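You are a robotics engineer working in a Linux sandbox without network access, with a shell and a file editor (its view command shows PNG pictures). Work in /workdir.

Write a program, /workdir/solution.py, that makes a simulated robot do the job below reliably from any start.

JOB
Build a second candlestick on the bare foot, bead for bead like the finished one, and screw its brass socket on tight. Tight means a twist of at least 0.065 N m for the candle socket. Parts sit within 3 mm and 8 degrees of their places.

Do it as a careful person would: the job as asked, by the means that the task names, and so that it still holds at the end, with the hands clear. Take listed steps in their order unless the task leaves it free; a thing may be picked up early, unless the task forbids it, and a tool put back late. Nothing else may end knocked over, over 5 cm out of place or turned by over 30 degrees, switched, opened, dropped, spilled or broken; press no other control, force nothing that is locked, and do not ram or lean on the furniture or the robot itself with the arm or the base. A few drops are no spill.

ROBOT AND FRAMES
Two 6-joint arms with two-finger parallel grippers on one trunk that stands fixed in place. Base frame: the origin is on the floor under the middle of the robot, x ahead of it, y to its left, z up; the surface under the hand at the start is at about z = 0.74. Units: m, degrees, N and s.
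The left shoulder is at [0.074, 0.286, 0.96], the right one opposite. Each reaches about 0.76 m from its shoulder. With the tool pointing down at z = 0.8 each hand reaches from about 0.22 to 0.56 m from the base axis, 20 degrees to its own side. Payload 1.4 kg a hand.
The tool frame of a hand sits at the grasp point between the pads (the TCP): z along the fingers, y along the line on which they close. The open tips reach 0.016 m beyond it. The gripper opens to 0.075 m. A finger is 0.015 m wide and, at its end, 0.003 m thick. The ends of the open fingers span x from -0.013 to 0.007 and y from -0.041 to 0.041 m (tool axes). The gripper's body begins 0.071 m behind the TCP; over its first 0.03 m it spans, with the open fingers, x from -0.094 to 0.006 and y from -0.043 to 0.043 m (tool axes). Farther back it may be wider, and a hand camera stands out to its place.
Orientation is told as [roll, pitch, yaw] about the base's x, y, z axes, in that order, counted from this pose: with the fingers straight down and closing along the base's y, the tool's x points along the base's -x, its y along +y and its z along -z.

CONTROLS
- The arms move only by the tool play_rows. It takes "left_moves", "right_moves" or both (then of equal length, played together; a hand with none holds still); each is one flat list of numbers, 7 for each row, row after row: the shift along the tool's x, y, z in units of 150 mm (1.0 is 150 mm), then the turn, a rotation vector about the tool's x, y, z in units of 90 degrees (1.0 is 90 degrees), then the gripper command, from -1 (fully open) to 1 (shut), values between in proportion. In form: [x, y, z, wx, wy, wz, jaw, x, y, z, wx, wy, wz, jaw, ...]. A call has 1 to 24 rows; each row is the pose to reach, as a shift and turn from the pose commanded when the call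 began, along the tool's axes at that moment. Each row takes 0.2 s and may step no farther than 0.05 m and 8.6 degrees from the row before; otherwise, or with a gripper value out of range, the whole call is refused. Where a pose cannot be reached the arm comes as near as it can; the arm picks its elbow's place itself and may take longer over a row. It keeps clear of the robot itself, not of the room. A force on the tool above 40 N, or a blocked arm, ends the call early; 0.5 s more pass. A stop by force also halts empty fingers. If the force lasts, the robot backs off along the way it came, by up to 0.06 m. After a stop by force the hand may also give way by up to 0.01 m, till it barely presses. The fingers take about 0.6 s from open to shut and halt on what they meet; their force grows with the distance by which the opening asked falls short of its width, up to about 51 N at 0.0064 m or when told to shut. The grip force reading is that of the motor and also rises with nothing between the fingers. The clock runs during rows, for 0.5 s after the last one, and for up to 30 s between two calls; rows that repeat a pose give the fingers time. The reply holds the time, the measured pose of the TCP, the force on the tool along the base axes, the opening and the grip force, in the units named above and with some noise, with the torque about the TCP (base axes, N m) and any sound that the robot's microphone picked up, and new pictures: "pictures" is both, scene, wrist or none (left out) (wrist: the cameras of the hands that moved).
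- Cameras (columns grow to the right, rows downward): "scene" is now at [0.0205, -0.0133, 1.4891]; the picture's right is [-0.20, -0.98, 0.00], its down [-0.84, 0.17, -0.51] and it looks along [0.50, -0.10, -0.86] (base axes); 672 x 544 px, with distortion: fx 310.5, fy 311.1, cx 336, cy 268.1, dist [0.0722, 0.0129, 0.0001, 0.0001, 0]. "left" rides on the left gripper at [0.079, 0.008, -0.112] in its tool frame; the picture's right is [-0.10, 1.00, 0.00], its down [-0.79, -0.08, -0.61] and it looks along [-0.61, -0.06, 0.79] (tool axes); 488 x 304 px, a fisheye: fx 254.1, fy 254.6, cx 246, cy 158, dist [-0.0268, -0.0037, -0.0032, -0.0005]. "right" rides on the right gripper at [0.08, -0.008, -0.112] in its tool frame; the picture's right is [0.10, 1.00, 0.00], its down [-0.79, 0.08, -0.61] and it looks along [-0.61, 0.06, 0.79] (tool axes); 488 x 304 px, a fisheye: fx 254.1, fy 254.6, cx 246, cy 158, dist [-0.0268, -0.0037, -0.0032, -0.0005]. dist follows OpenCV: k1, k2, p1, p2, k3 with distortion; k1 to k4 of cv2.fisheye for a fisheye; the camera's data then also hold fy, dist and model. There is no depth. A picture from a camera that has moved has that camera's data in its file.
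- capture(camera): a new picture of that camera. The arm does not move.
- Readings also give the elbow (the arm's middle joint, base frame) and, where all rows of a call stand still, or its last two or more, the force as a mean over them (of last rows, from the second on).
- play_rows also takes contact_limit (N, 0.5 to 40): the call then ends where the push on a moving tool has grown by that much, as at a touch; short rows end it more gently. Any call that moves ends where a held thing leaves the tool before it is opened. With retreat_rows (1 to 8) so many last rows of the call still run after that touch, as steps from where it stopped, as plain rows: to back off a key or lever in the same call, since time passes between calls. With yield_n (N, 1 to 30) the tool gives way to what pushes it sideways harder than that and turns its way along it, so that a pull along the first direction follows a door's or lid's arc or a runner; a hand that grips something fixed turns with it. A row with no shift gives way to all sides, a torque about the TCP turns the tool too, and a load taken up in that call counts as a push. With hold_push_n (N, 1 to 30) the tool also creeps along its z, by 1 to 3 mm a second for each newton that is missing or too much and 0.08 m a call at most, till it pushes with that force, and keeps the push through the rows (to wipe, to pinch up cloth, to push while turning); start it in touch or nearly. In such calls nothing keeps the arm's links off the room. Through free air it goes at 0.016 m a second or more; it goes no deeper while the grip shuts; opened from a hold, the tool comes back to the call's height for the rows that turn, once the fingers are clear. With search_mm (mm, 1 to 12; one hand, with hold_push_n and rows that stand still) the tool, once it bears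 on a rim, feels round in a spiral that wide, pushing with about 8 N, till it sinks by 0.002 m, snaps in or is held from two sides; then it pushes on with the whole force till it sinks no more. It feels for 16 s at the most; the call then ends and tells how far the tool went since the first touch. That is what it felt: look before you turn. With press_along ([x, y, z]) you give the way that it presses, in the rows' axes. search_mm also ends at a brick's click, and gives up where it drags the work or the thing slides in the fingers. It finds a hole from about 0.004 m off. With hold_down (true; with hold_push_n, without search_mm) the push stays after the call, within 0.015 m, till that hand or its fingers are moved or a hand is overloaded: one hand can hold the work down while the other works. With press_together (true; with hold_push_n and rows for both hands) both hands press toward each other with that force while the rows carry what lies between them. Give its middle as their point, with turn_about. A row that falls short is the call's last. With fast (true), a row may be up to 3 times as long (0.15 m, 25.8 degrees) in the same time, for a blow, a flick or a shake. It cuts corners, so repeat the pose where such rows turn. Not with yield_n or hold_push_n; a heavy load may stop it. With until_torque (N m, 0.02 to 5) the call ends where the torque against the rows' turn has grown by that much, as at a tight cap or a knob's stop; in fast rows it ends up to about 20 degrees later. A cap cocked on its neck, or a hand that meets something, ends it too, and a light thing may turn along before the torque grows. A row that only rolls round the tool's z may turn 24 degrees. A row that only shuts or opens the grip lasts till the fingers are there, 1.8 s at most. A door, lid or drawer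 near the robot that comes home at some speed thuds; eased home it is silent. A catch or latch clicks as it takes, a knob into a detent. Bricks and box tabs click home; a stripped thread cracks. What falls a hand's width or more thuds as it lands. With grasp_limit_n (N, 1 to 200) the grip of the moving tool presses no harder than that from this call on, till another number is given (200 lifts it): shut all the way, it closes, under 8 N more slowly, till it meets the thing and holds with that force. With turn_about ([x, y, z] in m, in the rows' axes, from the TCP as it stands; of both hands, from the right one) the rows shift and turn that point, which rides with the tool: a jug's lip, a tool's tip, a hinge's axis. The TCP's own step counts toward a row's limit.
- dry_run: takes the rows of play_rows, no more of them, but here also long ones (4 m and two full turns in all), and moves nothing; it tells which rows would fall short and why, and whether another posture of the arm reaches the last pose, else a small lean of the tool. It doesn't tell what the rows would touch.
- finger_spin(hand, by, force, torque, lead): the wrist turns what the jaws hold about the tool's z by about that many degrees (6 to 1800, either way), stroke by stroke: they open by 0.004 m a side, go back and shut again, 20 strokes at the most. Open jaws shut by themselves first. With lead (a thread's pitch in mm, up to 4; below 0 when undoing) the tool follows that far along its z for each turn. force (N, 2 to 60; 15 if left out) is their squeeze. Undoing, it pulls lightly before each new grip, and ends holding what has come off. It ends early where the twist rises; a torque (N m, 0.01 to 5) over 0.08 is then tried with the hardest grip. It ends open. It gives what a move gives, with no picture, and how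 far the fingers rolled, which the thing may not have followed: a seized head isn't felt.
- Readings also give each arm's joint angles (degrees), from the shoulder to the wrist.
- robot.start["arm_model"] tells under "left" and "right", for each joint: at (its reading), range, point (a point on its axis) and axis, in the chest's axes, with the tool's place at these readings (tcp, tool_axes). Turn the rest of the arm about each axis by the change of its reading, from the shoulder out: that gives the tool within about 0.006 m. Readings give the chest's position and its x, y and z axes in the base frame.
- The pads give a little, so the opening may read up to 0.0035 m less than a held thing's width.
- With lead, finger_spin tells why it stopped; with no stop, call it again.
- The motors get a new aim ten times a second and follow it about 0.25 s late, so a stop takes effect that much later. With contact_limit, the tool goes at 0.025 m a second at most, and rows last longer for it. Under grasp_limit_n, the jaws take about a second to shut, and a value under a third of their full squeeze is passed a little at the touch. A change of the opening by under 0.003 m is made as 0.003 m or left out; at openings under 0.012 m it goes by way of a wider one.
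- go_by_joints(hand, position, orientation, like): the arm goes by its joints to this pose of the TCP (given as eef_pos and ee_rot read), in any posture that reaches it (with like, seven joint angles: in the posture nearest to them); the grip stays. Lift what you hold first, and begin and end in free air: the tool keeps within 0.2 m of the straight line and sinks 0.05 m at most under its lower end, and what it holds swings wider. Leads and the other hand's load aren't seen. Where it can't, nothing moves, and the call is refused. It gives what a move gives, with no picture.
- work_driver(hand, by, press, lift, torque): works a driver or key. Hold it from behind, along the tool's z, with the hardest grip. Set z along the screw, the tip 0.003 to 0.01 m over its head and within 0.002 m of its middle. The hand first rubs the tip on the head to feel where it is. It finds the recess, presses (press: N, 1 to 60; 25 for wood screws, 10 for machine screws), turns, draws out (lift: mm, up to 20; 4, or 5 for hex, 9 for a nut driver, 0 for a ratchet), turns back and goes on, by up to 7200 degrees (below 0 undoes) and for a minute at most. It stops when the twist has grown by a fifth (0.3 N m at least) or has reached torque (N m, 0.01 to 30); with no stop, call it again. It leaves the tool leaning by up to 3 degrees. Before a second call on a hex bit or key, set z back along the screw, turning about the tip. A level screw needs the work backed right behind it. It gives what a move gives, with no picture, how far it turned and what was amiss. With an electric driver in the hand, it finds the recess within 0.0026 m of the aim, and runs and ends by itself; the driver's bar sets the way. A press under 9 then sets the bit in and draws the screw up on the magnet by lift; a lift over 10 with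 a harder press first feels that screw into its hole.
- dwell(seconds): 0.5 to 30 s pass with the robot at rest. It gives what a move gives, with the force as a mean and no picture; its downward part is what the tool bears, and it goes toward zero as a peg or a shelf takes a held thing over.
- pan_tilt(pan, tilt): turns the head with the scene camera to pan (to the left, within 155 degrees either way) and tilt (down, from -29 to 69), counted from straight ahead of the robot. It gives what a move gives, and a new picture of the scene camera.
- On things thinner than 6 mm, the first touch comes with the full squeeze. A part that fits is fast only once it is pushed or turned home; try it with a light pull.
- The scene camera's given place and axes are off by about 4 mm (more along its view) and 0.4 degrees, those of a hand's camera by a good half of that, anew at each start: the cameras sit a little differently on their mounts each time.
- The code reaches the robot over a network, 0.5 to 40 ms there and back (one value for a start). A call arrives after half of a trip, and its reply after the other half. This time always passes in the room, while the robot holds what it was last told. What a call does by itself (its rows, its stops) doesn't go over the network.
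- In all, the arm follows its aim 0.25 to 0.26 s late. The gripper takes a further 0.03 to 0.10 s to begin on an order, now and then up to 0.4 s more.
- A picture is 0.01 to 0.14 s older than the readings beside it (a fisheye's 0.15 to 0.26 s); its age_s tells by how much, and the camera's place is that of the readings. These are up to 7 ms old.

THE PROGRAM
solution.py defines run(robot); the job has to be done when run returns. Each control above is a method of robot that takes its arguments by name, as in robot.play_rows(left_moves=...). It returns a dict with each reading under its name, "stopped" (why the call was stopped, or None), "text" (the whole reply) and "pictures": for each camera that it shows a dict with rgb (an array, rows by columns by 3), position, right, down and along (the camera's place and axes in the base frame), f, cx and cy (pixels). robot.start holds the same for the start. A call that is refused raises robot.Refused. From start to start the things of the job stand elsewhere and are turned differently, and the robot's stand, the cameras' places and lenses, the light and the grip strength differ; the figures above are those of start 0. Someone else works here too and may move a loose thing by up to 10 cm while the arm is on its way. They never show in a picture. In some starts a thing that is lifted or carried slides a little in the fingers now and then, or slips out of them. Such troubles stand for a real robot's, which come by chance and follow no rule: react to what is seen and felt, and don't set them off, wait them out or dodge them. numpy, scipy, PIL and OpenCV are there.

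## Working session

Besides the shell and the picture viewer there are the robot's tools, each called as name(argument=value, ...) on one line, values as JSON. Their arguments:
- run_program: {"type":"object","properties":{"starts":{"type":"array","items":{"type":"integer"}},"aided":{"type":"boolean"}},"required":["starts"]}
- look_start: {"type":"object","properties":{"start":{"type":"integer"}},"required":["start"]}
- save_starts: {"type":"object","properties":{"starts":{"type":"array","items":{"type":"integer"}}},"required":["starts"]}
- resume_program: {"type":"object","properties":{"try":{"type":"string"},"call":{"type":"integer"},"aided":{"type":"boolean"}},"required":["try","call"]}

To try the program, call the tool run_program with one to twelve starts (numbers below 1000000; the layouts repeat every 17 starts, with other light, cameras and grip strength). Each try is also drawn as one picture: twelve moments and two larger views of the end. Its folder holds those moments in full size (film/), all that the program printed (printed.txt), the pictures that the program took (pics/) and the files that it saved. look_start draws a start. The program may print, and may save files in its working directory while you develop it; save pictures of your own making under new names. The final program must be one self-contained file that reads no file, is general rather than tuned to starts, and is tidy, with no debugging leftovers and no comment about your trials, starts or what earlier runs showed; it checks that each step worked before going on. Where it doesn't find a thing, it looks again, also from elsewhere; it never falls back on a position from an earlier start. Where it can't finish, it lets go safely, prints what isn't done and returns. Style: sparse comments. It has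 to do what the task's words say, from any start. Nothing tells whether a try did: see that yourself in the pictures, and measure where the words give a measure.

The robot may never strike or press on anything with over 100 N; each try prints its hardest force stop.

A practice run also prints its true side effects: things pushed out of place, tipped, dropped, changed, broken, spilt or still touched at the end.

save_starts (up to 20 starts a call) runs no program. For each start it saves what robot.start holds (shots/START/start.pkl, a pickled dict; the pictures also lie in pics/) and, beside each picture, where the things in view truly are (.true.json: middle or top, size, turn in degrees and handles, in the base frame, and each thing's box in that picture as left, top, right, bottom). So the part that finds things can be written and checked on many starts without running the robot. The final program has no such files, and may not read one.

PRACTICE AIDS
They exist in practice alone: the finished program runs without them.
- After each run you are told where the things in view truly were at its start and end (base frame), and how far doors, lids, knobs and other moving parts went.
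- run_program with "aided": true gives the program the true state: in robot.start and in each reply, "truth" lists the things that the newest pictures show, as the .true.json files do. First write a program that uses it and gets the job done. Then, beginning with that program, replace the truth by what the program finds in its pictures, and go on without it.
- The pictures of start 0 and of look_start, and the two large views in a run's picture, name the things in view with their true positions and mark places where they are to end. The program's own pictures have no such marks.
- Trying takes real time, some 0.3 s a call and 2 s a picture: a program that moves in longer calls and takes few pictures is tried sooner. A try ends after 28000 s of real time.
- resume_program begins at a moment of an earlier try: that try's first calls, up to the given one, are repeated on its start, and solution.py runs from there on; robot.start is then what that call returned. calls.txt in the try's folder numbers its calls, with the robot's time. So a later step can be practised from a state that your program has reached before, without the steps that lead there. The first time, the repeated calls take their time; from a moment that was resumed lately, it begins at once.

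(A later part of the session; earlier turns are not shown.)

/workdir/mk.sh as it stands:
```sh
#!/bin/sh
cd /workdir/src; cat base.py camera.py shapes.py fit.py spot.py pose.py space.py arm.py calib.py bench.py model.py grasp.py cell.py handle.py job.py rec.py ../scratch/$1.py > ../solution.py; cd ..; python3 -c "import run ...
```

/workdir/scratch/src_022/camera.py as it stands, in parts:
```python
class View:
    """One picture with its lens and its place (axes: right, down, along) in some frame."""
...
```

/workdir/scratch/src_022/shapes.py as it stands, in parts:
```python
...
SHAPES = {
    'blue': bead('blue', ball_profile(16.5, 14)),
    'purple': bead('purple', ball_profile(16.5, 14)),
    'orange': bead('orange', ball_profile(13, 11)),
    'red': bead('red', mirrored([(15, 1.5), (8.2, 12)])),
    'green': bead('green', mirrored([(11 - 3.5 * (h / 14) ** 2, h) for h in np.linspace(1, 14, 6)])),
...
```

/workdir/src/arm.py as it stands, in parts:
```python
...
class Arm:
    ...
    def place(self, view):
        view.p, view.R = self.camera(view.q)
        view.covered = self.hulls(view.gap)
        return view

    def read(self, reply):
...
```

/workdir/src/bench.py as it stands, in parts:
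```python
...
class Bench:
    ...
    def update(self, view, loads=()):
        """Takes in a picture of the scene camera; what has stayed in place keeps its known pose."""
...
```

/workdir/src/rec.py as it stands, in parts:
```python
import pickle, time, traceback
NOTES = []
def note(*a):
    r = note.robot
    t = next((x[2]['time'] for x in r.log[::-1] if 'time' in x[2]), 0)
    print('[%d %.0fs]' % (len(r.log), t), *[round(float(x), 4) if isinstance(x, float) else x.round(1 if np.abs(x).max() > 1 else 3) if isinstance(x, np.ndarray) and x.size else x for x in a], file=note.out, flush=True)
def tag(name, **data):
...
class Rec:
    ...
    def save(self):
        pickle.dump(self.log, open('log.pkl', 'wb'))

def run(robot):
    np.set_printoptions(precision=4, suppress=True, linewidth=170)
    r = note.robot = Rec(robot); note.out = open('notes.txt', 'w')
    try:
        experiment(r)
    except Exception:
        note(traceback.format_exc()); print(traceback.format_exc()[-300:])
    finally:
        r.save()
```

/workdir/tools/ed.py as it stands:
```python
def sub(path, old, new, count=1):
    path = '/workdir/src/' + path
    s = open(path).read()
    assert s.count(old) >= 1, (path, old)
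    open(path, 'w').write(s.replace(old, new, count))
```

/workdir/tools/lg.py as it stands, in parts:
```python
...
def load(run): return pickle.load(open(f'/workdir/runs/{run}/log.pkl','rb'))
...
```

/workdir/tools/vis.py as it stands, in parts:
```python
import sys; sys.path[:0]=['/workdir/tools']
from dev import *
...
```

run_program(starts=[0,1,2], aided=true)

```text
start 0: the program ran to its end; ended at 1371 s after 590 calls; force stops 0; side effects: none; picture: runs/023_start0/film.png
truly, at the start (base frame, m): candlestick foot middle [0.493, -0.074, 0.834], turned -90.0 degrees; blue round bead middle [0.481, -0.306, 0.764], turned -47.0 degrees; brass spacer bead middle [0.407, -0.035, 0.755], turned 4.0 degrees; red bicone bead middle [0.258, -0.185, 0.752], turned -60.0 degrees; white disc bead middle [0.364, 0.111, 0.756], turned -81.0 degrees; green barrel bead middle [0.299, -0.063, 0.754], turned -167.0 degrees; brass spacer bead middle [0.345, 0.057, 0.755], turned -96.0 degrees; orange round bead middle [0.346, -0.114, 0.761], turned 62.0 degrees; candle socket middle [0.533, -0.222, 0.761], turned 115.0 degrees; finished candlestick middle [0.477, 0.092, 0.848], turned -92.0 degrees; purple round bead middle [0.349, -0.306, 0.764], turned -92.0 degrees; black barrel bead middle [0.422, 0.004, 0.764], turned -92.0 degrees; blue project board middle [0.418, -0.096, 0.745], turned -92.0 degrees
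truly, at the end (base frame, m): candlestick foot middle [0.258, 0.165, 0.824], turned -51.0 degrees; blue round bead middle [0.259, 0.166, 0.776], turned 21.0 degrees; brass spacer bead middle [0.258, 0.165, 0.87], turned 74.0 degrees; red bicone bead middle [0.258, 0.165, 0.813], turned -137.0 degrees; white disc bead middle [0.259, 0.166, 0.831], turned -33.0 degrees; green barrel bead middle [0.259, 0.166, 0.85], turned -140.0 degrees; brass spacer bead middle [0.258, 0.165, 0.795], turned -90.0 degrees; orange round bead middle [0.258, 0.165, 0.886], turned -6.0 degrees; candle socket middle [0.534, -0.231, 0.76], turned 112.0 degrees; purple round bead middle [0.349, -0.306, 0.764], turned -92.0 degrees
Setback: the fingers missed the socket part.
Setback: the right arm was stopped: stopped in row 6 (right hand): the held thing left the tool; the commanded pose is now the measured one.
Not done: the socket is not tight, and still to go on are socket.

start 1: the program ran to its end; ended at 1233 s after 520 calls; force stops 0; side effects: none; picture: runs/023_start1/film.png
truly, at the start (base frame, m): candlestick foot middle [0.313, -0.026, 0.834], turned 1.0 degrees; blue round bead middle [0.253, 0.164, 0.757], turned 36.0 degrees; brass spacer bead middle [0.45, 0.069, 0.755], turned -16.0 degrees; red bicone bead middle [0.417, -0.187, 0.762], turned -47.0 degrees; white disc bead middle [0.362, 0.063, 0.756], turned -144.0 degrees; green barrel bead middle [0.423, -0.037, 0.764], turned 72.0 degrees; brass spacer bead middle [0.311, 0.301, 0.751], turned 162.0 degrees; orange round bead middle [0.297, -0.143, 0.751], turned -169.0 degrees; candle socket middle [0.483, -0.105, 0.769], turned -60.0 degrees; black barrel bead middle [0.415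, 0.147, 0.764], turned -90.0 degrees; finished candlestick middle [0.467, 0.237, 0.848], turned -90.0 degrees; blue project board middle [0.415, 0.047, 0.745], turned -90.0 degrees; purple round bead middle [0.355, -0.165, 0.764], turned -90.0 degrees
truly, at the end (base frame, m): candlestick foot middle [0.249, -0.25, 0.824], turned -47.0 degrees; blue round bead middle [0.249, -0.25, 0.776], turned -4.0 degrees; brass spacer bead middle [0.249, -0.251, 0.87], turned 56.0 degrees; red bicone bead middle [0.249, -0.25, 0.813], turned -88.0 degrees; white disc bead middle [0.249, -0.25, 0.831], turned -124.0 degrees; green barrel bead middle [0.249, -0.251, 0.851], turned 16.0 degrees; brass spacer bead middle [0.248, -0.251, 0.795], turned -49.0 degrees; orange round bead middle [0.249, -0.251, 0.887], turned -113.0 degrees; candle socket middle [0.249, -0.25, 0.917], turned -2.0 degrees; finished candlestick middle [0.467, 0.237, 0.848], turned -90.0 degrees; purple round bead middle [0.355, -0.165, 0.764], turned -90.0 degrees; black barrel bead middle [0.415, 0.147, 0.764], turned -90.0 degrees
Setback: a foot is not where it was seen.
The candlestick is built and its socket is tight.

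start 2: the program ran to its end; ended at 1415 s after 584 calls; force stops 0; side effects: none; picture: runs/023_start2/film.png
truly, at the start (base frame, m): candlestick foot middle [0.589, 0.094, 0.834], turned -16.0 degrees; blue round bead middle [0.403, 0.119, 0.764], turned -103.0 degrees; brass spacer bead middle [0.396, 0.27, 0.755], turned 162.0 degrees; red bicone bead middle [0.499, -0.002, 0.762], turned 14.0 degrees; white disc bead middle [0.633, -0.002, 0.746], turned -108.0 degrees; green barrel bead middle [0.541, -0.24, 0.754], turned 163.0 degrees; brass spacer bead middle [0.398, 0.039, 0.755], turned 113.0 degrees; orange round bead middle [0.458, 0.274, 0.761], turned 119.0 degrees; candle socket middle [0.419, -0.077, 0.769], turned -94.0 degrees; black barrel bead middle [0.498, 0.154, 0.764], turned -88.0 degrees; finished candlestick middle [0.548, 0.245, 0.848], turned -88.0 degrees; purple round bead middle [0.447, -0.16, 0.764], turned -88.0 degrees; blue project board middle [0.501, 0.054, 0.745], turned -88.0 degrees
truly, at the end (base frame, m): candlestick foot middle [0.365, -0.25, 0.824], turned -66.0 degrees; blue round bead middle [0.365, -0.251, 0.776], turned -45.0 degrees; brass spacer bead middle [0.366, -0.25, 0.795], turned 57.0 degrees; red bicone bead middle [0.366, -0.25, 0.813], turned -23.0 degrees; white disc bead middle [0.365, -0.25, 0.831], turned -127.0 degrees; green barrel bead middle [0.365, -0.25, 0.851], turned -147.0 degrees; brass spacer bead middle [0.365, -0.25, 0.87], turned 105.0 degrees; orange round bead middle [0.365, -0.251, 0.887], turned 32.0 degrees; candle socket middle [0.365, -0.25, 0.917], turned -68.0 degrees
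Setback: the right arm cannot go straight there.
Setback: the foot is not where it was seen.
Setback: the orange part is not on the rod.
Setback: the foot is not where it was seen.
The candlestick is built and its socket is tight.
```

```bash
cd /workdir; grep -n -A45 'examined socket' runs/023_start0/notes.txt | cut -c1-190 | head -60; cat runs/023_start0/printed.txt
```

```text
142:[294 693s] examined socket 2 [ 0.531 -0.223  0.761] 48.288 0.5782 vs [-1.7 -0.8 -0.1] t49
143-[294 693s] grip socket right 50 False 0.042 0.6074 5.8574
144-[297 702s] hover [-1.7 -0.3  0.7] 0.7895
145-[300 707s] at grip [ 1.  -0.8  1. ]
146-[301 710s] closed 0.0277 0.028 14.7
147-[303 713s] held [5.5 0.1 9.4] 47.8171 0.0047 [0.84, 0.84] 0.0277 vs [-3.2  0.1 -0.6] t47
148-[304 718s] set down 1.0971 [ 0.536 -0.225  0.77 ] 46.5401
149-[305 718s] held [5.5 0.1 9.4] 47.8171 0.0047 [0.83, 0.81] 0.0277 vs [-3.  -1.5 -0.8] t47
150-[306 722s] down [-0.2 -1.5 -0.1] vs [-2.4 -0.6 -0.5] t48
151:[317 746s] examined socket 2 [ 0.531 -0.225  0.761] 45.9881 0.568 vs [-2.4 -0.2 -0.2] t47
152-[317 746s] grip socket right 50 False 0.042 0.1412 5.4807
153-[320 752s] hover [-0.587 -0.854  0.463] 0.7829
154-[321 755s] at grip [ 1.4 -0.1 -0.5]
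155-[322 758s] closed 0.035 0.028 14.4
156-[325 764s] TROUBLE the fingers missed the socket part 
157:[332 781s] examined socket 2 [ 0.531 -0.225  0.761] 47.2964 0.7112 vs [-2.3 -0.9 -0.2] t48
158-[332 781s] grip socket right 50 False 0.042 0.1937 5.4792
159-[335 787s] hover [-0.278 -0.134  0.972] 0.7697
160-[338 792s] at grip [ 1.1 -0.7 -1.8]
161-[339 795s] closed 0.0277 0.028 14.7
162-[341 799s] held [6.7 0.  6.4] 49.2071 0.0056 [0.79, 0.75] 0.0277 vs [-3.2 -2.6  1.1] t48
163-[342 803s] set down 1.1976 [ 0.537 -0.225  0.768] 45.9459
164-[343 804s] held [6.7 0.  6.4] 49.2071 0.0056 [0.73, 0.75] 0.0277 vs [-2.4 -0.7  1.4] t47
165-[344 807s] down [ 0.197 -0.93  -0.03 ] vs [-2.4 -1.3  0.5] t48
166:[353 828s] examined socket 2 [ 0.53  -0.225  0.761] 47.7391 0.6418 vs [-3.  -1.3  0.1] t48
167-[353 828s] grip socket right 50 False 0.042 0.3129 5.8454
168-[356 832s] hover [0.187 0.087 0.96 ] 0.7358
169-[359 838s] at grip [0.2 1.7 1.6]
170-[360 841s] closed 0.0274 0.028 15.8
171-[362 845s] held [6.4 0.1 7.4] 47.804 -0.0029 [0.78, 0.78] 0.0274 vs [-3.9 -1.2  0.7] t46
172-[363 849s] set down 1.101 [ 0.536 -0.224  0.769] 45.5241
173-[364 850s] held [6.4 0.1 7.4] 47.804 -0.0029 [0.74, 0.81] 0.0274 vs [-2.4 -1.6  1.3] t46
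174-[365 854s] down [ 0.6 -1.7 -0.1] vs [-2.3 -1.2  0. ] t46
175:[374 875s] examined socket 2 [ 0.532 -0.225  0.761] 45.2524 0.7082 vs [-2.2 -1.2 -0.4] t46
176-[374 875s] grip socket right 50 False 0.042 0.1626 5.5165
177-[377 883s] hover [-1.4  0.1  0.2] 0.7458
178-[380 888s] at grip [ 0.7 -1.  -0.3]
179-[381 891s] closed 0.0277 0.028 14.8
180-[383 894s] held [ 5.7  0.1 10.1] 48.9109 0.0054 [0.81, 0.8] 0.0277 vs [-2.7 -1.2  0.5] t46
181-[384 898s] set down 1.1761 [ 0.536 -0.226  0.771] 44.7829
182-[385 899s] held [ 5.7  0.1 10.1] 48.9109 0.0054 [0.83, 0.82] 0.0277 vs [-2.5 -0.8  0.6] t46
183-[386 903s] down [-0.056 -0.115 -0.547] vs [-2.9 -0.7 -0.8] t46
184:[395 923s] examined socket 2 [ 0.532 -0.226  0.761] 45.1984 0.6986 vs [-2.5 -0.8 -0.3] t46
185-[395 923s] grip socket right 50 False 0.042 0.5898 6.1071
186-[398 930s] hover [-0.857 -0.575  0.372] 0.8017
187-[401 935s] at grip [-0.647 -0.459 -0.321]
188-[402 938s] closed 0.027 0.028 14.5
189-[404 942s] held [ 7.1  0.1 10.4] 49.0654 0.0054 [0.77, 0.78] 0.027 vs [-3.4  0.2  1. ] t45
190-[405 946s] set down 1.1858 [ 0.538 -0.228  0.771] 44.4164
191-[406 947s] held [ 7.1  0.1 10.4] 49.0654 0.0054 [0.76, 0.76] 0.027 vs [-3.1 -0.6  0.1] t45
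192-[407 950s] down [-0.352 -0.027 -0.425] vs [-2.8 -1.3 -0.7] t45
193:[416 971s] examined socket 2 [ 0.532 -0.226  0.761] 44.9011 0.6354 vs [-2.5 -1.1 -0.3] t45
194-[416 971s] grip socket right 50 False 0.042 0.3363 6.704
195-[419 978s] hover [-0.386  0.194  0.725] 0.7066
196-[420 981s] at grip [ 0.198  0.09  -0.493]
197-[421 984s] closed 0.027 0.028 14.9
198-[423 987s] held [7.8 0.1 4.6] 49.3978 0.0027 [0.82, 0.79] 0.027 vs [-3.7 -0.3  1.3] t45
199-[424 992s] set down 1.2094 [ 0.538 -0.227  0.766] 43.3128
200-[425 992s] held [7.8 0.1 4.6] 49.3978 0.0027 [0.78, 0.76] 0.027 vs [-4.  -0.6  1.2] t45
201-[426 996s] down [ 0.279 -0.967 -0.11 ] vs [-3.1 -1.  -0.2] t45
Setback: the fingers missed the socket part.
Setback: the right arm was stopped: stopped in row 6 (right hand): the held thing left the tool; the commanded pose is now the measured one.
Not done: the socket is not tight, and still to go on are socket.
```

```bash
cd /workdir && grep -A40 'range' runs/023_start1/notes.txt | cut -c1-190; grep -B6 -A3 TROUBLE runs/023_start1/notes.txt runs/023_start2/notes.txt -h| cut -c1-170; tail -8 runs/023_start2/notes.txt | cut -c1-190
```

```text
[48 113s] model ['blue', 'spacer', 'red', 'white', 'green', 'spacer', 'orange'] 0.7014
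[55 128s] stand [ 0.311 -0.027  0.834] 0.0997 0.8435 vs [-2.3 -1.4  0.4] t0
[55 128s] grip foot right 20 False 0.035 0.3584 7.6422
[58 135s] hover [-0.1  0.7 -1.3] 0.9143
[61 140s] at grip [-1.3 -0.2 -0.8]
[62 142s] closed 0.0051 0.005 54.6
[64 146s] held [10.5  0.1 31.6] 20.2548 0.0005 [0.83, 0.9] 0.0051 vs [-2.2 -0.8 -0.7] t2
[65 151s] set down 3.1891 [ 0.319 -0.28   0.857] 0.0
[66 152s] held [10.5  0.1 31.6] 20.2548 0.0005 [0.9, 0.94] 0.0051 vs [-2.2 -1.5 -0.7] t1
[67 155s] down [-5.6 -1.5  0.6] vs [-1.3 -1.6 -0.4] t1
[76 176s] stand [ 0.309 -0.279  0.826] 2.404 0.0782 
[76 176s] TROUBLE a foot is not where it was seen 
[84 194s] stand [ 0.244 -0.256  0.825] 0.3896 0.707 vs [-1.5 -2.6  1.5] t0
[91 209s] examined blue 2 [0.251 0.163 0.757] 66.4718 0.6058 vs [-2.  -1.4 -0.4] t112
[91 209s] grip blue left 40 False 0.047 0.6095 2.4819
[94 216s] hover [-0.1  0.2  1.1] 0.7617
[95 219s] at grip [ 0.687 -0.814  0.332]
[96 222s] closed 0.0327 0.033 14.1
[98 225s] held [-0.   0.   6.7] 40.4597 0.0007 [0.56, 0.57] 0.0327 vs [-2.3 -0.8  0.6] t112
[101 234s] held [-0.   0.   6.7] 40.4597 0.0007 [0.71, 0.72] 0.0327 vs [-2.8 -0.5  0.4] t177
[101 234s] rod [-0.6  1.2 -0. ] 0.696 vs [-2.3 -1.1  0.1] t0
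[103 237s] held [-0.   0.   6.7] 40.4597 0.0007 [0.66, 0.59] 0.0327 vs [-2.7 -1.1 -0.1] t177
[103 237s] rod [ 0.171  0.376 -0.003] 0.6839 vs [-2.1 -0.8  0.1] t0
[103 237s] miss [ 1.6  1.3 -4.9] true [ 1.  1. -5.] t177/0
[107 241s] held [-0.   0.   6.7] 40.4597 0.0007 [0.75, 0.72] 0.0327 vs [-2.5 -1.2 -0. ] t177
[107 241s] rod [0.028 0.295 0.   ] 0.665 vs [-2.1 -0.5  0.1] t0
[107 241s] miss [ 1.4 -1.5 -1.9] true [ 1. -2. -2.] t177/0
[111 246s] held [ 0.2 -0.1  5.8] 40.2165 -0.0 [0.66, 0.7] 0.0327 vs [-2.3 -0.3  1.2] t177
[111 246s] rod [0.033 0.099 0.011] 0.6703 vs [-2.  -0.4  0.1] t0
[111 246s] miss [ 0.1  2.  -5.1] true [ 0.  2. -4.] t177/0
[115 250s] held [ 0.2 -0.1  5.8] 40.2165 -0.0 [0.57, 0.65] 0.0327 vs [-3.7 -0.3  0.8] t177
[115 250s] rod [-1.1 -0.2  0. ] 0.6825 vs [-3.1 -0.5  0.1] t0
[115 250s] miss [-0.6  0.8 -4.7] true [-1.  1. -4.] t177/0
[117 253s] held [ 0.2 -0.1  5.8] 40.2165 -0.0 [0.76, 0.77] 0.0327 vs [-3.6 -0.6  0.5] t177
[117 253s] rod [0.059 0.297 0.   ] 0.7269 vs [-3.  -0.2  0.1] t0
[117 253s] dipped [0.5 2.4 0.6] true [0. 2. 1.] t177/0
[120 258s] held [ 0.2 -0.1  5.8] 40.2165 -0.0 [0.81, 0.79] 0.0327 vs [-2.7  0.1  0.2] t178
[120 258s] rod [0.801 0.33  0.   ] 0.6486 vs [-2.2  0.1  0.1] t0
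[120 258s] miss [ 2.5 -0.2 -3.1] true [ 2.  0. -3.] t178/0
[124 262s] held [ 0.2 -0.1  5.8] 40.2165 -0.0 [0.76, 0.74] 0.0327 vs [-3.2  0.3  0.6] t177
[124 262s] rod [-0.141  0.318  0.   ] 0.7396 vs [-2.4  0.4  0.1] t0
--
[302 692s] examined orange 2 [ 0.294 -0.145  0.751] 2.659 0.5602 vs [-2.6 -1.6  0.2] t0
[302 692s] grip orange right 0 False 0.04 2.2642 2.5826
[306 703s] hover [ 0.1  0.5 -1. ] 0.8271
[309 708s] at grip [ 1.6 -2.4 -1.2]
[310 711s] closed 0.0244 0.026 16.0
[312 714s] held [-0.3  0.2  8.8] -0.6128 0.0052 [0.75, 0.82] 0.0244 vs [-2.8 -1.  -0.3] t1
[314 719s] held [-0.3  0.2  8.8] -0.6128 0.0052 [0.72, 0.75] 0.0244 vs [-2.6 -1.8 -0.3] t2
[314 719s] rod [-0.186 -0.031  0.001] 0.7618 vs [-1.4 -1.3 -0. ] t0
[316 723s] held [-0.3  0.2  8.8] -0.6128 0.0052 [0.63, 0.71] 0.0244 vs [-2.3 -1.8  0. ] t2
[316 723s] rod [0.602 0.03  0.006] 0.7032 vs [-0.8 -1.3  0. ] t0
[316 723s] miss [ 0.3 -0.5 -5. ] true [-1. -1. -5.] t2/0
[318 726s] held [-0.3  0.2  8.8] -0.6128 0.0052 [0.73, 0.68] 0.0244 vs [-2.5 -1.6  0.2] t5
[318 726s] rod [-0.341 -0.046  0.001] 0.8258 vs [-1.2 -1.4  0. ] t0
[318 726s] dipped [ 2.1 -0.6 11.8] true [ 0. -1. 12.] t5/0
[319 729s] lowered true [ 0.  0. 29.] t2/0
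[325 741s] rod [ 0.286 -0.36  -0.007] 0.6689 vs [-0.9 -1.7 -0. ] t0
[325 741s] shown [0.036 0.909 0.542 1.    0.821 1.    0.955]
[331 756s] examined socket 1 [ 0.48  -0.107  0.769] 0.0056 0.8942 vs [-2.6 -1.7 -0. ] t0
[331 756s] grip socket right 0 False 0.042 0.1377 0.4263
[335 766s] hover [-0.145  0.564 -0.078] 0.5514
[338 771s] at grip [-1.7 -0.5 -1. ]
[339 774s] closed 0.0275 0.028 15.0
[341 777s] held [ 0.8  0.1 14. ] -0.1933 0.0031 [0.66, 0.68] 0.0275 vs [-2.3 -1.4 -0.1] t0
[341 777s] range right -88.2555 111.7445
[344 785s] held [ 0.8  0.1 14. ] -0.1933 0.0031 [0.85, 0.79] 0.0275 vs [-2.3 -2.6 -0.3] t1
[344 785s] rod [-0.041  0.542  0.005] 0.6584 vs [-0.9 -1.2  0. ] t0
[346 788s] held [ 0.8  0.1 14. ] -0.1933 0.0031 [0.59, 0.73] 0.0275 vs [-2.6 -1.6 -0.1] t1
[346 788s] rod [-0.382  0.098  0.002] 0.7144 vs [-1.3 -1.1  0. ] t0
[346 788s] miss [ 0.3  0.5 -3.9] true [-1.  0. -4.] t1/0
[348 792s] held [-0.1 -0.  13.1] 0.1533 0.0398 [0.74, 0.72] 0.0281 vs [-1.3 -1.3 -0.1] t0
[348 792s] rod [2.  0.9 0. ] 0.7237 vs [ 0.7 -0.2  0. ] t0
[348 792s] dipped [2.  1.5 4.1] true [0. 0. 4.] t0/0
[359 818s] stroke [0.06 0.04 0.07 0.04 0.08 0.08 0.05 0.07 0.08 0.03] 0.0269 [1.  0.6 5.7] dz 99 yaw 269 t0 foot [0.248, -0.251] -45
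[374 856s] stroke [0.1  0.05 0.05 0.07 0.05 0.07 0.02 0.06 0.03 0.06] 0.0269 [-0.7 -0.1  5.6] dz 98 yaw 66 t0 foot [0.249, -0.251] -45
[389 894s] stroke [0.04 0.07 0.08 0.07 0.09 0.07 0.05 0.08 0.05 0.03] 0.0275 [-0.7 -0.9  4.1] dz 97 yaw 226 t0 foot [0.249, -0.251] -45
[404 932s] stroke [0.08 0.07 0.09 0.04 0.08 0.1  0.06 0.07 0.1  0.1 ] 0.0268 [-0.1 -1.1  5.3] dz 97 yaw 30 t0 foot [0.249, -0.251] -45
[419 971s] stroke [0.1  0.03 0.07 0.03 0.07 0.05 0.03 0.01 0.07 0.06] 0.0272 [-0.5 -0.4  4.2] dz 96 yaw 188 t0 foot [0.249, -0.251] -45
[434 1009s] stroke [0.12 0.06 0.05 0.07 0.07 0.06 0.06 0.07 0.04 0.04] 0.0275 [-0.6 -0.3  3.9] dz 95 yaw 349 t0 foot [0.249, -0.251] -45
[449 1046s] stroke [0.08 0.05 0.06 0.09 0.04 0.04 0.05 0.02 0.06 0.06] 0.0268 [-0.7  0.4  4. ] dz 95 yaw 151 t0 foot [0.249, -0.251] -45
[464 1084s] stroke [0.06 0.08 0.08 0.08 0.07 0.06 0.07 0.07 0.06 0.05] 0.0272 [-0.5 -0.   4.6] dz 94 yaw 310 t0 foot [0.249, -0.251] -45
[479 1122s] stroke [0.08 0.04 0.04 0.08 0.09 0.06 0.08 0.07 0.06 0.06] 0.0274 [-0.8  0.3  4.9] dz 94 yaw 110 t0 foot [0.249, -0.251] -45
[494 1159s] stroke [0.09 0.04 0.03 0.05 0.04 0.05 0.09 0.07 0.05 0.05] 0.0268 [-0.6 -0.1  4.5] dz 93 yaw 271 t0 foot [0.249, -0.251] -45
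[509 1198s] stroke [0.05 0.07 0.06 0.05 0.03 0.07 0.03 0.04 0.09 0.08] 0.0272 [-0.8  1.4  4.5] dz 93 yaw 72 t0 foot [0.249, -0.251] -46
[516 1218s] stroke [0.06 0.05 0.03 0.07 0.03 0.04 0.09 0.08 0.2  0.24] 0.0268 [ 0.2 -1.1  3.8] dz 93 yaw 45 t0 foot [0.249, -0.25] -47
[521 1228s] rod [1.6 0.3 0. ] 0.8265 vs [-0.7 -2.8  0. ] t0
[521 1228s] shown [0.321 0.909 0.583 1.    0.75  1.    0.909 0.974]
[521 1228s] gap -1.0018 dz 93 yaw 45 t0 foot [0.249, -0.25] -47
[62 142s] closed 0.0051 0.005 54.6
[64 146s] held [10.5  0.1 31.6] 20.2548 0.0005 [0.83, 0.9] 0.0051 vs [-2.2 -0.8 -0.7] t2
[65 151s] set down 3.1891 [ 0.319 -0.28   0.857] 0.0
[66 152s] held [10.5  0.1 31.6] 20.2548 0.0005 [0.9, 0.94] 0.0051 vs [-2.2 -1.5 -0.7] t1
[67 155s] down [-5.6 -1.5  0.6] vs [-1.3 -1.6 -0.4] t1
[76 176s] stand [ 0.309 -0.279  0.826] 2.404 0.0782 
[76 176s] TROUBLE a foot is not where it was seen 
[84 194s] stand [ 0.244 -0.256  0.825] 0.3896 0.707 vs [-1.5 -2.6  1.5] t0
[91 209s] examined blue 2 [0.251 0.163 0.757] 66.4718 0.6058 vs [-2.  -1.4 -0.4] t112
[91 209s] grip blue left 40 False 0.047 0.6095 2.4819
--
[63 149s] held [20.2  0.1 24.8] 40.1926 -0.0015 [0.89, 0.9] 0.0049 vs [-1.3  3.8 -0.7] t3
[64 154s] down [ 0.2 -3.8 -0.8] vs [-1.8  3.  -1.8] t1
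[75 179s] stand [ 0.362 -0.248  0.824] 0.3037 0.8748 vs [-0.1  2.  -0.5] t0
[82 197s] examined blue 2 [0.401 0.122 0.764] 3.0399 0.5691 vs [-2.2  2.9 -0. ] t0
[82 197s] grip blue right 0 False 0.047 0.8173 0.8864
[88 215s] hover [-0.269  0.658  0.994] 0.7783
[91 220s] TROUBLE the right arm cannot go straight there 
[98 238s] examined blue 2 [0.4   0.122 0.764] 4.4082 0.5152 vs [-2.8  3.3  0.4] t0
[98 238s] grip blue right 0 False 0.047 0.6314 0.7302
[104 257s] hover [0.026 0.364 0.905] 0.7653
--
[319 755s] rod [-0.5  1.2 -0. ] 0.4907 vs [-1.8  4.1 -0.2] t0
[321 760s] held [1.7 0.2 8.6] 50.5602 0.0049 [0.89, 0.89] 0.0242 vs [-1.5  2.8 -0.3] t1
[321 760s] rod [-0.196  0.302 -0.003] 0.6042 vs [-2.   4.4 -0.2] t0
[321 760s] miss [-0.6  0.6 -4.9] true [ 0. -1. -5.] t1/0
[323 763s] held [1.7 0.2 8.6] 50.5602 0.0049 [0.8, 0.89] 0.0242 vs [-2.2  2.9 -1.2] t1
[323 763s] rod [0. 0. 0.] 0.0 vs [-2.   4.4 -0.2] t0
[324 766s] TROUBLE the foot is not where it was seen 
[327 771s] held [1.7 0.2 8.6] 50.5602 0.0049 [0.86, 0.81] 0.0242 vs [-5.5  3.2  0.1] t40
[329 779s] set down 1.0461 [0.316 0.014 0.758] 0.0
[330 780s] held [1.7 0.2 8.6] 50.5602 0.0049 [0.83, 0.76] 0.0242 vs [-1.3  2.6 -2.5] t1
[331 783s] down [ 0.314 -0.091  0.597] vs [-1.7  2.9 -2.4] t1
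[341 805s] stand [ 0.363 -0.247  0.823] 0.4011 0.8334 vs [ 0.6  2.8 -1.1] t0
[345 816s] rod [-1.2 -0.5 -0. ] 0.6074 vs [-0.7  1.4 -0. ] t0
[345 816s] shown [0.5   0.818 0.625 1.    0.857 0.727 0.   ]
[347 822s] rod [0.8 1.1 0. ] 0.951 vs [ 0.1  2.5 -0. ] t0
[347 822s] shown [0.643 0.727 0.583 1.    0.714 1.    0.   ]
[347 822s] TROUBLE the orange part is not on the rod 
[352 834s] examined orange 1 [0.321 0.01  0.751] 0.0011 0.7862 vs [-1.1  3.3 -0. ] t0
[352 834s] grip orange right 0 False 0.04 0.0397 0.2439
[358 854s] hover [-0.756 -0.252 -0.69 ] 0.7665
--
[516 1238s] stroke [0.02 0.09 0.08 0.07 0.07 0.03 0.05 0.08 0.05 0.05] 0.0273 [0.3 1.1 4.4] dz 94 yaw 236 t0 foot [0.363, -0.25] -55
[531 1276s] stroke [0.06 0.11 0.04 0.06 0.09 0.05 0.06 0.08 0.06 0.06] 0.0268 [-0.1  0.6  4.8] dz 94 yaw 36 t0 foot [0.363, -0.25] -55
[546 1315s] stroke [0.05 0.04 0.1  0.09 0.07 0.04 0.04 0.07 0.1  0.06] 0.0273 [0.  1.1 4.8] dz 93 yaw 195 t0 foot [0.363, -0.25] -55
[561 1352s] stroke [0.08 0.07 0.09 0.07 0.07 0.06 0.04 0.04 0.17 0.14] 0.0268 [-0.4  0.6  5.4] dz 93 yaw 6 t0 foot [0.363, -0.25] -55
[567 1371s] stroke [0.07 0.09 0.07 0.07 0.06 0.04 0.04 0.17 0.14 0.3 ] 0.0273 [-2.  -0.1  4.1] dz 93 yaw 358 t0 foot [0.365, -0.25] -66
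[572 1381s] rod [ 2.  -1.5 -0. ] 0.3677 vs [-0.2  0.6  0.1] t0
[572 1381s] TROUBLE the foot is not where it was seen 
[581 1402s] stand [ 0.365 -0.249  0.822] 1.138 0.7637 vs [ 0.   1.4 -2. ] t0
[585 1411s] rod [-0.6 -1.1 -0. ] 0.8509 vs [-0.5  0.6 -0. ] t0
[585 1411s] shown [0.643 0.727 0.625 1.    0.75  0.909 0.864 0.974]
[561 1352s] stroke [0.08 0.07 0.09 0.07 0.07 0.06 0.04 0.04 0.17 0.14] 0.0268 [-0.4  0.6  5.4] dz 93 yaw 6 t0 foot [0.363, -0.25] -55
[567 1371s] stroke [0.07 0.09 0.07 0.07 0.06 0.04 0.04 0.17 0.14 0.3 ] 0.0273 [-2.  -0.1  4.1] dz 93 yaw 358 t0 foot [0.365, -0.25] -66
[572 1381s] rod [ 2.  -1.5 -0. ] 0.3677 vs [-0.2  0.6  0.1] t0
[572 1381s] TROUBLE the foot is not where it was seen 
[581 1402s] stand [ 0.365 -0.249  0.822] 1.138 0.7637 vs [ 0.   1.4 -2. ] t0
[585 1411s] rod [-0.6 -1.1 -0. ] 0.8509 vs [-0.5  0.6 -0. ] t0
[585 1411s] shown [0.643 0.727 0.625 1.    0.75  0.909 0.864 0.974]
[585 1411s] gap -0.7665 dz 93 yaw 358 t0 foot [0.365, -0.25] -66
```

```bash
cd /workdir && python3 - <<'EOF'
import sys; sys.path.insert(0, '/workdir/tools')
from ed import sub
sub('rec.py', "NOTES = []\n", '''def plain(x, memo):
    if id(x) in memo: return memo[id(x)]
    if isinstance(x, Rec) or isinstance(x, np.random.Generator): return None
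    if isinstance(x, (list, tuple)): return type(x)(plain(y, memo) for y in x)
    if isinstance(x, Shape): return None
    if isinstance(x, (Job, Arm, Body, Bench, Desk, View, Kinematics)):
        memo[id(x)] = d = {'__class': type(x).__name__}
        d.update({k: plain(v, memo) for k, v in vars(x).items() if k not in ('light', 'rgb', 'masks', 'free', 'reply')})
        return d
    return np.array(x) if isinstance(x, np.ndarray) else x
def snap(what):
    if hasattr(note, 'job'): note.snaps.append((len(note.robot.log), what, plain(note.job, {})))
''')
sub('rec.py', "    r = note.robot\n", "    r = note.robot\n    if a[0] not in ('miss', 'stroke', 'at grip', 'closed'): snap(a[0])\n")
sub('rec.py', "note.out = open('notes.txt', 'w')", "note.out = open('notes.txt', 'w'); note.snaps = []")
sub('rec.py', "        r.save()", "        r.save(); pickle.dump(note.snaps, open('snaps.pkl', 'wb'))")
EOF
cat tools/vis.py | head -30
cat > tools/snap.py <<'EOF'
# rebuilds the Job of a try at a note index: job, L = restore('023_start0', 303)
import sys; sys.path.insert(0,'/workdir/tools')
from vis import *
for f in ('arm','calib','bench','model','grasp','cell','handle','job'): exec(open('/workdir/src/%s.py'%f).read())
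def note(*a): print(' ', *[x.round(3) if isinstance(x,np.ndarray) else x for x in a])
def versus(b): return ''
truly=tag=screwed=lambda *a,**k:''
np.set_printoptions(precision=3,suppress=True,linewidth=170)
def build(x,memo):
    if id(x) in memo: return memo[id(x)]
    if isinstance(x,(list,tuple)): return type(x)(build(y,memo) for y in x)
    if isinstance(x,dict) and '__class' in x:
        C=globals()[x['__class']]; o=memo[id(x)]=C.__new__(C)
        for k,v in x.items(): setattr(o,k,build(v,memo))
        if C is Body: o.shape=SHAPES[o.kind]
        if C is View: o.rgb=np.zeros((304,488,3) if o.fisheye else (544,672,3),np.uint8)
        if C is Job: o.rng=np.random.default_rng(0)
        return o
    return x
_C={}
def restore(run,index,what=None):
    if run not in _C: _C[run]=pickle.load(open('/workdir/runs/%s/snaps.pkl'%run,'rb')),load(run)
    S,L=_C[run]
    return build([s for s in S if s[0]<=index and what in(None,s[1])][-1][2],{}),L
def hand_view(run,index,what=None):
    """the newest hand picture at that note index, placed by the snapshot's arm"""
    job,L=restore(run,index,what)
    for a in job.arms:
        r=L[index-1][2]
        if a.side in (r.get('pictures') or {}):
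            w=View(r['pictures'][a.side],a.gains); w.arm,w.q,w.gap=a,a.q,a.width; w.truth=r.get('truth'); return job,a.place(w)
EOF
./mk.sh e14
```

```text
import sys; sys.path[:0]=['/workdir/tools']
from dev import *
G=src('base','camera','shapes','fit','spot','pose','space','arm','calib','bench','model','grasp','cell','job'); globals().update(G)
KIND={'blue r':'blue','brass ':'spacer','red bi':'red','white ':'white','green ':'green','orange':'orange','candle ':'socket','purple':'purple','black ':'black','candles':'foot'}
def kind(t): return next((v for k,v in KIND.items() if t['name'].startswith(k)),None)
def overlay(v,bodies,size=300,half=None,reach=2):
    c=v.project(bodies[0].p); half=half or 1.35*max(bodies[0].shape.radius,bodies[0].shape.half)/norm(bodies[0].p-v.p)*v.focal[0]+4
    s=size/2/half; M=np.array([[s,0,size/2-s*c[0]],[0,s,size/2-s*c[1]]])
    im=cv2.warpAffine((255*(v.rgb/255.)**.7).astype(np.uint8),M,(size,size),flags=cv2.INTER_CUBIC)
    for b in bodies:
        pts,nr,mi,st,rim=sightings(b,v,reach); px=v.project(pts)
        for p,n,m,k in zip(px,nr,mi,st):
            cv2.circle(im,tuple(((M[:,:2]@p+M[:,2])*16).astype(int)),14,(0,255,0),-1,cv2.LINE_AA,4)
            if k>.3*np.median(st): cv2.circle(im,tuple(((M[:,:2]@(p+m*n)+M[:,2])*16).astype(int)),14,(255,0,255),-1,cv2.LINE_AA,4)
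    return im
```

run_program(starts=[0,3,4,5], aided=true)

```text
start 0: the program ran to its end; ended at 1400 s after 592 calls; force stops 0; side effects: none; picture: runs/024_start0/film.png
truly, at the start (base frame, m): candlestick foot middle [0.493, -0.074, 0.834], turned -90.0 degrees; blue round bead middle [0.481, -0.306, 0.764], turned -47.0 degrees; brass spacer bead middle [0.407, -0.035, 0.755], turned 4.0 degrees; red bicone bead middle [0.258, -0.185, 0.752], turned -60.0 degrees; white disc bead middle [0.364, 0.111, 0.756], turned -81.0 degrees; green barrel bead middle [0.299, -0.063, 0.754], turned -167.0 degrees; brass spacer bead middle [0.345, 0.057, 0.755], turned -96.0 degrees; orange round bead middle [0.346, -0.114, 0.761], turned 62.0 degrees; candle socket middle [0.533, -0.222, 0.761], turned 115.0 degrees; finished candlestick middle [0.477, 0.092, 0.848], turned -92.0 degrees; purple round bead middle [0.349, -0.306, 0.764], turned -92.0 degrees; black barrel bead middle [0.422, 0.004, 0.764], turned -92.0 degrees; blue project board middle [0.418, -0.096, 0.745], turned -92.0 degrees
truly, at the end (base frame, m): candlestick foot middle [0.259, 0.163, 0.824], turned -51.0 degrees; blue round bead middle [0.259, 0.163, 0.776], turned 18.0 degrees; brass spacer bead middle [0.259, 0.163, 0.87], turned 73.0 degrees; red bicone bead middle [0.258, 0.163, 0.813], turned -2.0 degrees; white disc bead middle [0.259, 0.163, 0.831], turned -24.0 degrees; green barrel bead middle [0.259, 0.163, 0.85], turned 154.0 degrees; brass spacer bead middle [0.259, 0.163, 0.795], turned -90.0 degrees; orange round bead middle [0.259, 0.163, 0.886], turned -6.0 degrees; candle socket middle [0.281, -0.038, 0.759], turned -152.0 degrees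; purple round bead middle [0.349, -0.306, 0.764], turned -92.0 degrees
Setback: the red part is not where it was seen.
Setback: the right arm was stopped: stopped in row 7 (right hand): the held thing left the tool; the commanded pose is now the measured one.
Not done: the socket is not tight, and still to go on are socket.

start 3: the program ran to its end; ended at 815 s after 360 calls; force stops 0; side effects: none; picture: runs/024_start3/film.png
truly, at the start (base frame, m): candlestick foot middle [0.461, -0.05, 0.834], turned 165.0 degrees; blue round bead middle [0.233, -0.268, 0.757], turned -100.0 degrees; brass spacer bead middle [0.368, -0.059, 0.755], turned -177.0 degrees; red bicone bead middle [0.465, -0.197, 0.762], turned -150.0 degrees; white disc bead middle [0.255, 0.069, 0.754], turned -178.0 degrees; green barrel bead middle [0.483, -0.138, 0.754], turned 37.0 degrees; brass spacer bead middle [0.252, -0.175, 0.751], turned 41.0 degrees; orange round bead middle [0.228, 0.166, 0.753], turned 152.0 degrees; candle socket middle [0.291, -0.058, 0.769], turned -152.0 degrees; finished candlestick middle [0.417, 0.137, 0.848], turned -90.0 degrees; black barrel bead middle [0.365, 0.047, 0.764], turned -90.0 degrees; purple round bead middle [0.305, -0.265, 0.764], turned -90.0 degrees; blue project board middle [0.365, -0.053, 0.745], turned -90.0 degrees
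truly, at the end (base frame, m): candlestick foot middle [0.388, -0.142, 0.834], turned 168.0 degrees; blue round bead middle [0.388, -0.143, 0.786], turned -51.0 degrees; brass spacer bead middle [0.389, -0.141, 0.88], turned 161.0 degrees; red bicone bead middle [0.389, -0.142, 0.823], turned -150.0 degrees; white disc bead middle [0.389, -0.143, 0.841], turned 25.0 degrees; green barrel bead middle [0.389, -0.141, 0.86], turned 88.0 degrees; brass spacer bead middle [0.389, -0.142, 0.805], turned 138.0 degrees; orange round bead middle [0.293, 0.008, 0.763], turned -134.0 degrees; candle socket middle [0.303, -0.11, 0.769], turned -153.0 degrees; black barrel bead middle [0.365, 0.047, 0.764], turned -90.0 degrees; blue project board middle [0.365, -0.053, 0.745], turned -90.0 degrees; finished candlestick middle [0.417, 0.137, 0.848], turned -90.0 degrees; purple round bead middle [0.305, -0.265, 0.764], turned -90.0 degrees
Setback: the left arm finds no way back.
Setback: the left arm finds no way back.
Setback: the left arm finds no way back.
Setback: the left arm finds no way back.
Setback: the left arm finds no way back.
Setback: the left arm finds no way back.
Setback: the left arm finds no way back.
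Setback: the left arm finds no way back.
Setback: the left arm finds no way back.
Setback: the left arm finds no way back.
Setback: the left arm finds no way back.
Setback: the left arm finds no way back.
Setback: the left arm finds no way back.
Not done: the socket is not tight, and still to go on are orange, socket.

start 4: the program ran to its end; ended at 1315 s after 510 calls; force stops 0; side effects: none; picture: runs/024_start4/film.png
truly, at the start (base frame, m): candlestick foot middle [0.504, 0.038, 0.834], turned -90.0 degrees; blue round bead middle [0.518, -0.079, 0.764], turned 4.0 degrees; brass spacer bead middle [0.405, 0.139, 0.755], turned -90.0 degrees; red bicone bead middle [0.551, 0.125, 0.762], turned -78.0 degrees; white disc bead middle [0.353, 0.252, 0.753], turned -29.0 degrees; green barrel bead middle [0.386, -0.011, 0.764], turned 38.0 degrees; brass spacer bead middle [0.421, 0.205, 0.755], turned 85.0 degrees; orange round bead middle [0.346, 0.106, 0.751], turned 103.0 degrees; candle socket middle [0.522, -0.2, 0.769], turned -104.0 degrees; finished candlestick middle [0.517, 0.228, 0.848], turned -90.0 degrees; purple round bead middle [0.404, -0.173, 0.764], turned -90.0 degrees; black barrel bead middle [0.465, 0.139, 0.764], turned -90.0 degrees; blue project board middle [0.464, 0.039, 0.745], turned -90.0 degrees
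truly, at the end (base frame, m): candlestick foot middle [0.33, -0.262, 0.824], turned -121.0 degrees; blue round bead middle [0.329, -0.263, 0.776], turned 65.0 degrees; brass spacer bead middle [0.33, -0.262, 0.795], turned -121.0 degrees; red bicone bead middle [0.33, -0.263, 0.813], turned -166.0 degrees; white disc bead middle [0.329, -0.263, 0.831], turned -131.0 degrees; green barrel bead middle [0.329, -0.263, 0.851], turned 15.0 degrees; brass spacer bead middle [0.412, 0.201, 0.755], turned 84.0 degrees; orange round bead middle [0.346, 0.106, 0.751], turned 103.0 degrees; candle socket middle [0.523, -0.2, 0.769], turned -104.0 degrees; purple round bead middle [0.404, -0.173, 0.764], turned -90.0 degrees; finished candlestick middle [0.518, 0.228, 0.848], turned -90.0 degrees
Setback: the fingers missed the spacer part.
Setback: the spacer part is not where it was seen.
Setback: the right arm was stopped: stopped in row 10 (right hand): the held thing left the tool; the commanded pose is now the measured one.
Setback: the foot is not where it was seen.
Setback: the red part is not where it was seen.
Setback: the spacer part is not where it was seen.
Setback: the spacer part is not where it was seen.
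Setback: the spacer part is not where it was seen.
Setback: the spacer part is not where it was seen.
Setback: the spacer part is not where it was seen.
Setback: the spacer part is not where it was seen.
Setback: the spacer part is not where it was seen.
Setback: the spacer part is not where it was seen.
Setback: the spacer part is not where it was seen.
Setback: the spacer part is not where it was seen.
Setback: the spacer part is not where it was seen.
Setback: the spacer part is not where it was seen.
Setback: the spacer part is not where it was seen.
Setback: the right arm was stopped: stopped in row 10 (right hand): the held thing left the tool; the commanded pose is now the measured one.
Setback: the spacer part is not where it was seen.
Not done: the socket is not tight, and still to go on are spacer, orange, socket.

start 5: the program ran to its end; ended at 1587 s after 704 calls; force stops 0; side effects: none; picture: runs/024_start5/film.png
truly, at the start (base frame, m): candlestick foot middle [0.563, -0.009, 0.834], turned -87.0 degrees; blue round bead middle [0.409, -0.131, 0.756], turned 141.0 degrees; brass spacer bead middle [0.445, 0.243, 0.751], turned 70.0 degrees; red bicone bead middle [0.612, 0.081, 0.762], turned -87.0 degrees; white disc bead middle [0.403, 0.138, 0.753], turned 85.0 degrees; green barrel bead middle [0.478, -0.018, 0.764], turned -140.0 degrees; brass spacer bead middle [0.554, 0.08, 0.755], turned -84.0 degrees; orange round bead middle [0.471, 0.191, 0.761], turned 69.0 degrees; candle socket middle [0.566, -0.256, 0.769], turned -93.0 degrees; purple round bead middle [0.476, -0.227, 0.764], turned -87.0 degrees; blue project board middle [0.523, -0.011, 0.745], turned -87.0 degrees; black barrel bead middle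 [0.517, 0.088, 0.764], turned -87.0 degrees; finished candlestick middle [0.563, 0.181, 0.848], turned -87.0 degrees
truly, at the end (base frame, m): candlestick foot middle [0.357, -0.233, 0.824], turned -105.0 degrees; blue round bead middle [0.357, -0.232, 0.776], turned 116.0 degrees; brass spacer bead middle [0.358, -0.232, 0.795], turned -16.0 degrees; red bicone bead middle [0.357, -0.232, 0.813], turned 165.0 degrees; white disc bead middle [0.357, -0.233, 0.831], turned 65.0 degrees; green barrel bead middle [0.357, -0.233, 0.851], turned -74.0 degrees; brass spacer bead middle [0.357, -0.233, 0.87], turned -144.0 degrees; orange round bead middle [0.356, -0.233, 0.887], turned 78.0 degrees; candle socket middle [0.357, -0.233, 0.917], turned 79.0 degrees; purple round bead middle [0.476, -0.227, 0.764], turned -87.0 degrees
Setback: the spacer part is not where it was seen.
Setback: the red part does not go on the rod.
Setback: the red part is not on the rod.
Setback: the foot is not where it was seen.
Setback: the orange part is not on the rod.
The candlestick is built and its socket is tight.
```

```bash
cd /workdir; sed -i "s/,'cell','job'); globals/,'cell','handle','job'); globals/" tools/vis.py; cat tools/dev.py | head -12; sed -i '/^for f in (.arm/d' tools/snap.py
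grep -E 'TROUBLE|set down|examined|grip ' runs/024_start0/notes.txt | grep -v 'at grip' | tail -n +14 | cut -c1-130 | head -24; echo; grep -B9 -m1 TROUBLE runs/024_start3/notes.txt | cut -c1-150
```

```text
import sys; sys.path[:0]=['/workdir/tools']
from lg import *
def src(*names):
    g={}
    exec(compile(''.join(open(f'/workdir/src/{n}.py').read() for n in names),'<src>','exec'),g)
    return g
np.set_printoptions(precision=4,suppress=True,linewidth=170)
def toolpose(r,side):
    from scipy.spatial.transform import Rotation
    return np.array(r[side+'_eef_pos']),Rotation.from_euler('xyz',r[side+'_ee_rot'],degrees=True).as_matrix()@np.diag([-1.,1,-1])
[229 555s] examined spacer 1 [ 0.405 -0.035  0.755] 0.0003 0.6596 vs [-2.5 -0.4  0.5] t0
[229 555s] grip spacer left 0 False 0.04 0.2965 0.3559
[258 629s] examined orange 1 [ 0.343 -0.115  0.761] 0.0013 0.7225 vs [-2.9 -0.8 -0. ] t0
[258 629s] grip orange left 0 False 0.04 0.4284 0.5096
[291 707s] examined socket 2 [ 0.531 -0.223  0.761] 47.7857 0.6548 vs [-2.3 -0.6 -0. ] t48
[291 707s] grip socket right 50 False 0.042 0.3787 5.655
[301 732s] set down 1.1378 [ 0.537 -0.225  0.77 ] 46.5858
[312 756s] examined socket 2 [ 0.531 -0.224  0.761] 45.3934 0.5532 vs [-3.2 -0.6 -0.4] t46
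[312 756s] grip socket right 50 False 0.042 0.1345 5.4267
[323 776s] TROUBLE the right arm was stopped: stopped in row 7 (right hand): the held thing left the tool; the commanded pose is n
[330 792s] examined socket 2 [ 0.533 -0.223  0.76 ] 42.3867 0.6356 vs [-2.2 -0.3 -0.1] t42
[330 792s] grip socket right 50 False 0.042 0.2243 5.471
[338 812s] set down 1.2056 [ 0.537 -0.224  0.772] 40.6172
[351 843s] examined socket 2 [ 0.533 -0.225  0.76 ] 41.015 0.7433 vs [-1.9 -1.1 -0.2] t42
[351 843s] grip socket right 50 False 0.042 0.5181 5.7797
[361 867s] set down 1.19 [ 0.538 -0.225  0.77 ] 40.4
[373 894s] examined socket 2 [ 0.532 -0.225  0.76 ] 40.5049 0.575 vs [-3.9 -0.9 -0.1] t42
[373 894s] grip socket right 50 False 0.042 0.4925 6.077
[383 915s] set down 1.2604 [ 0.538 -0.224  0.77 ] 40.0371
[394 942s] examined socket 2 [ 0.533 -0.224  0.76 ] 40.3117 0.6892 vs [-3.3 -0.5 -0.2] t42
[394 942s] grip socket right 50 False 0.042 0.4879 5.9761
[402 961s] set down 1.2709 [ 0.537 -0.225  0.77 ] 40.4494
[414 986s] examined socket 2 [ 0.532 -0.227  0.76 ] 41.8874 0.6997 vs [-3.  -0.6 -0. ] t42
[414 986s] grip socket right 50 False 0.042 0.2225 6.2454

[347 783s] examined orange 2 [0.223 0.171 0.753] 68.3719 0.6426 vs [-1.9  2.3 -0.2] t112
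[347 783s] grip orange left -15 True 0.04 0.3301 14.4696
[350 790s] hover [-0.124  0.593 -0.492] 0.8113
[353 795s] at grip [ 0.89  -0.111  0.411]
[354 798s] closed 0.0248 0.026 14.8
[356 801s] held [-0.1  0.   8.3] 45.7929 0.6477 [0.89, 0.8] 0.0248 vs [-1.7  3.4  0.1] t112
[357 806s] set down 6.0768 [0.292 0.011 0.771] 68.1736
[358 807s] held [-0.1  0.   8.3] 45.7929 0.6477 [0.75, 0.79] 0.0248 vs [-2.6  2.5 -0.5] t112
[359 810s] down [ 0.976 -0.22   0.632] vs [-2.   1.8 -0.4] t112
[362 815s] TROUBLE the left arm finds no way back 
```

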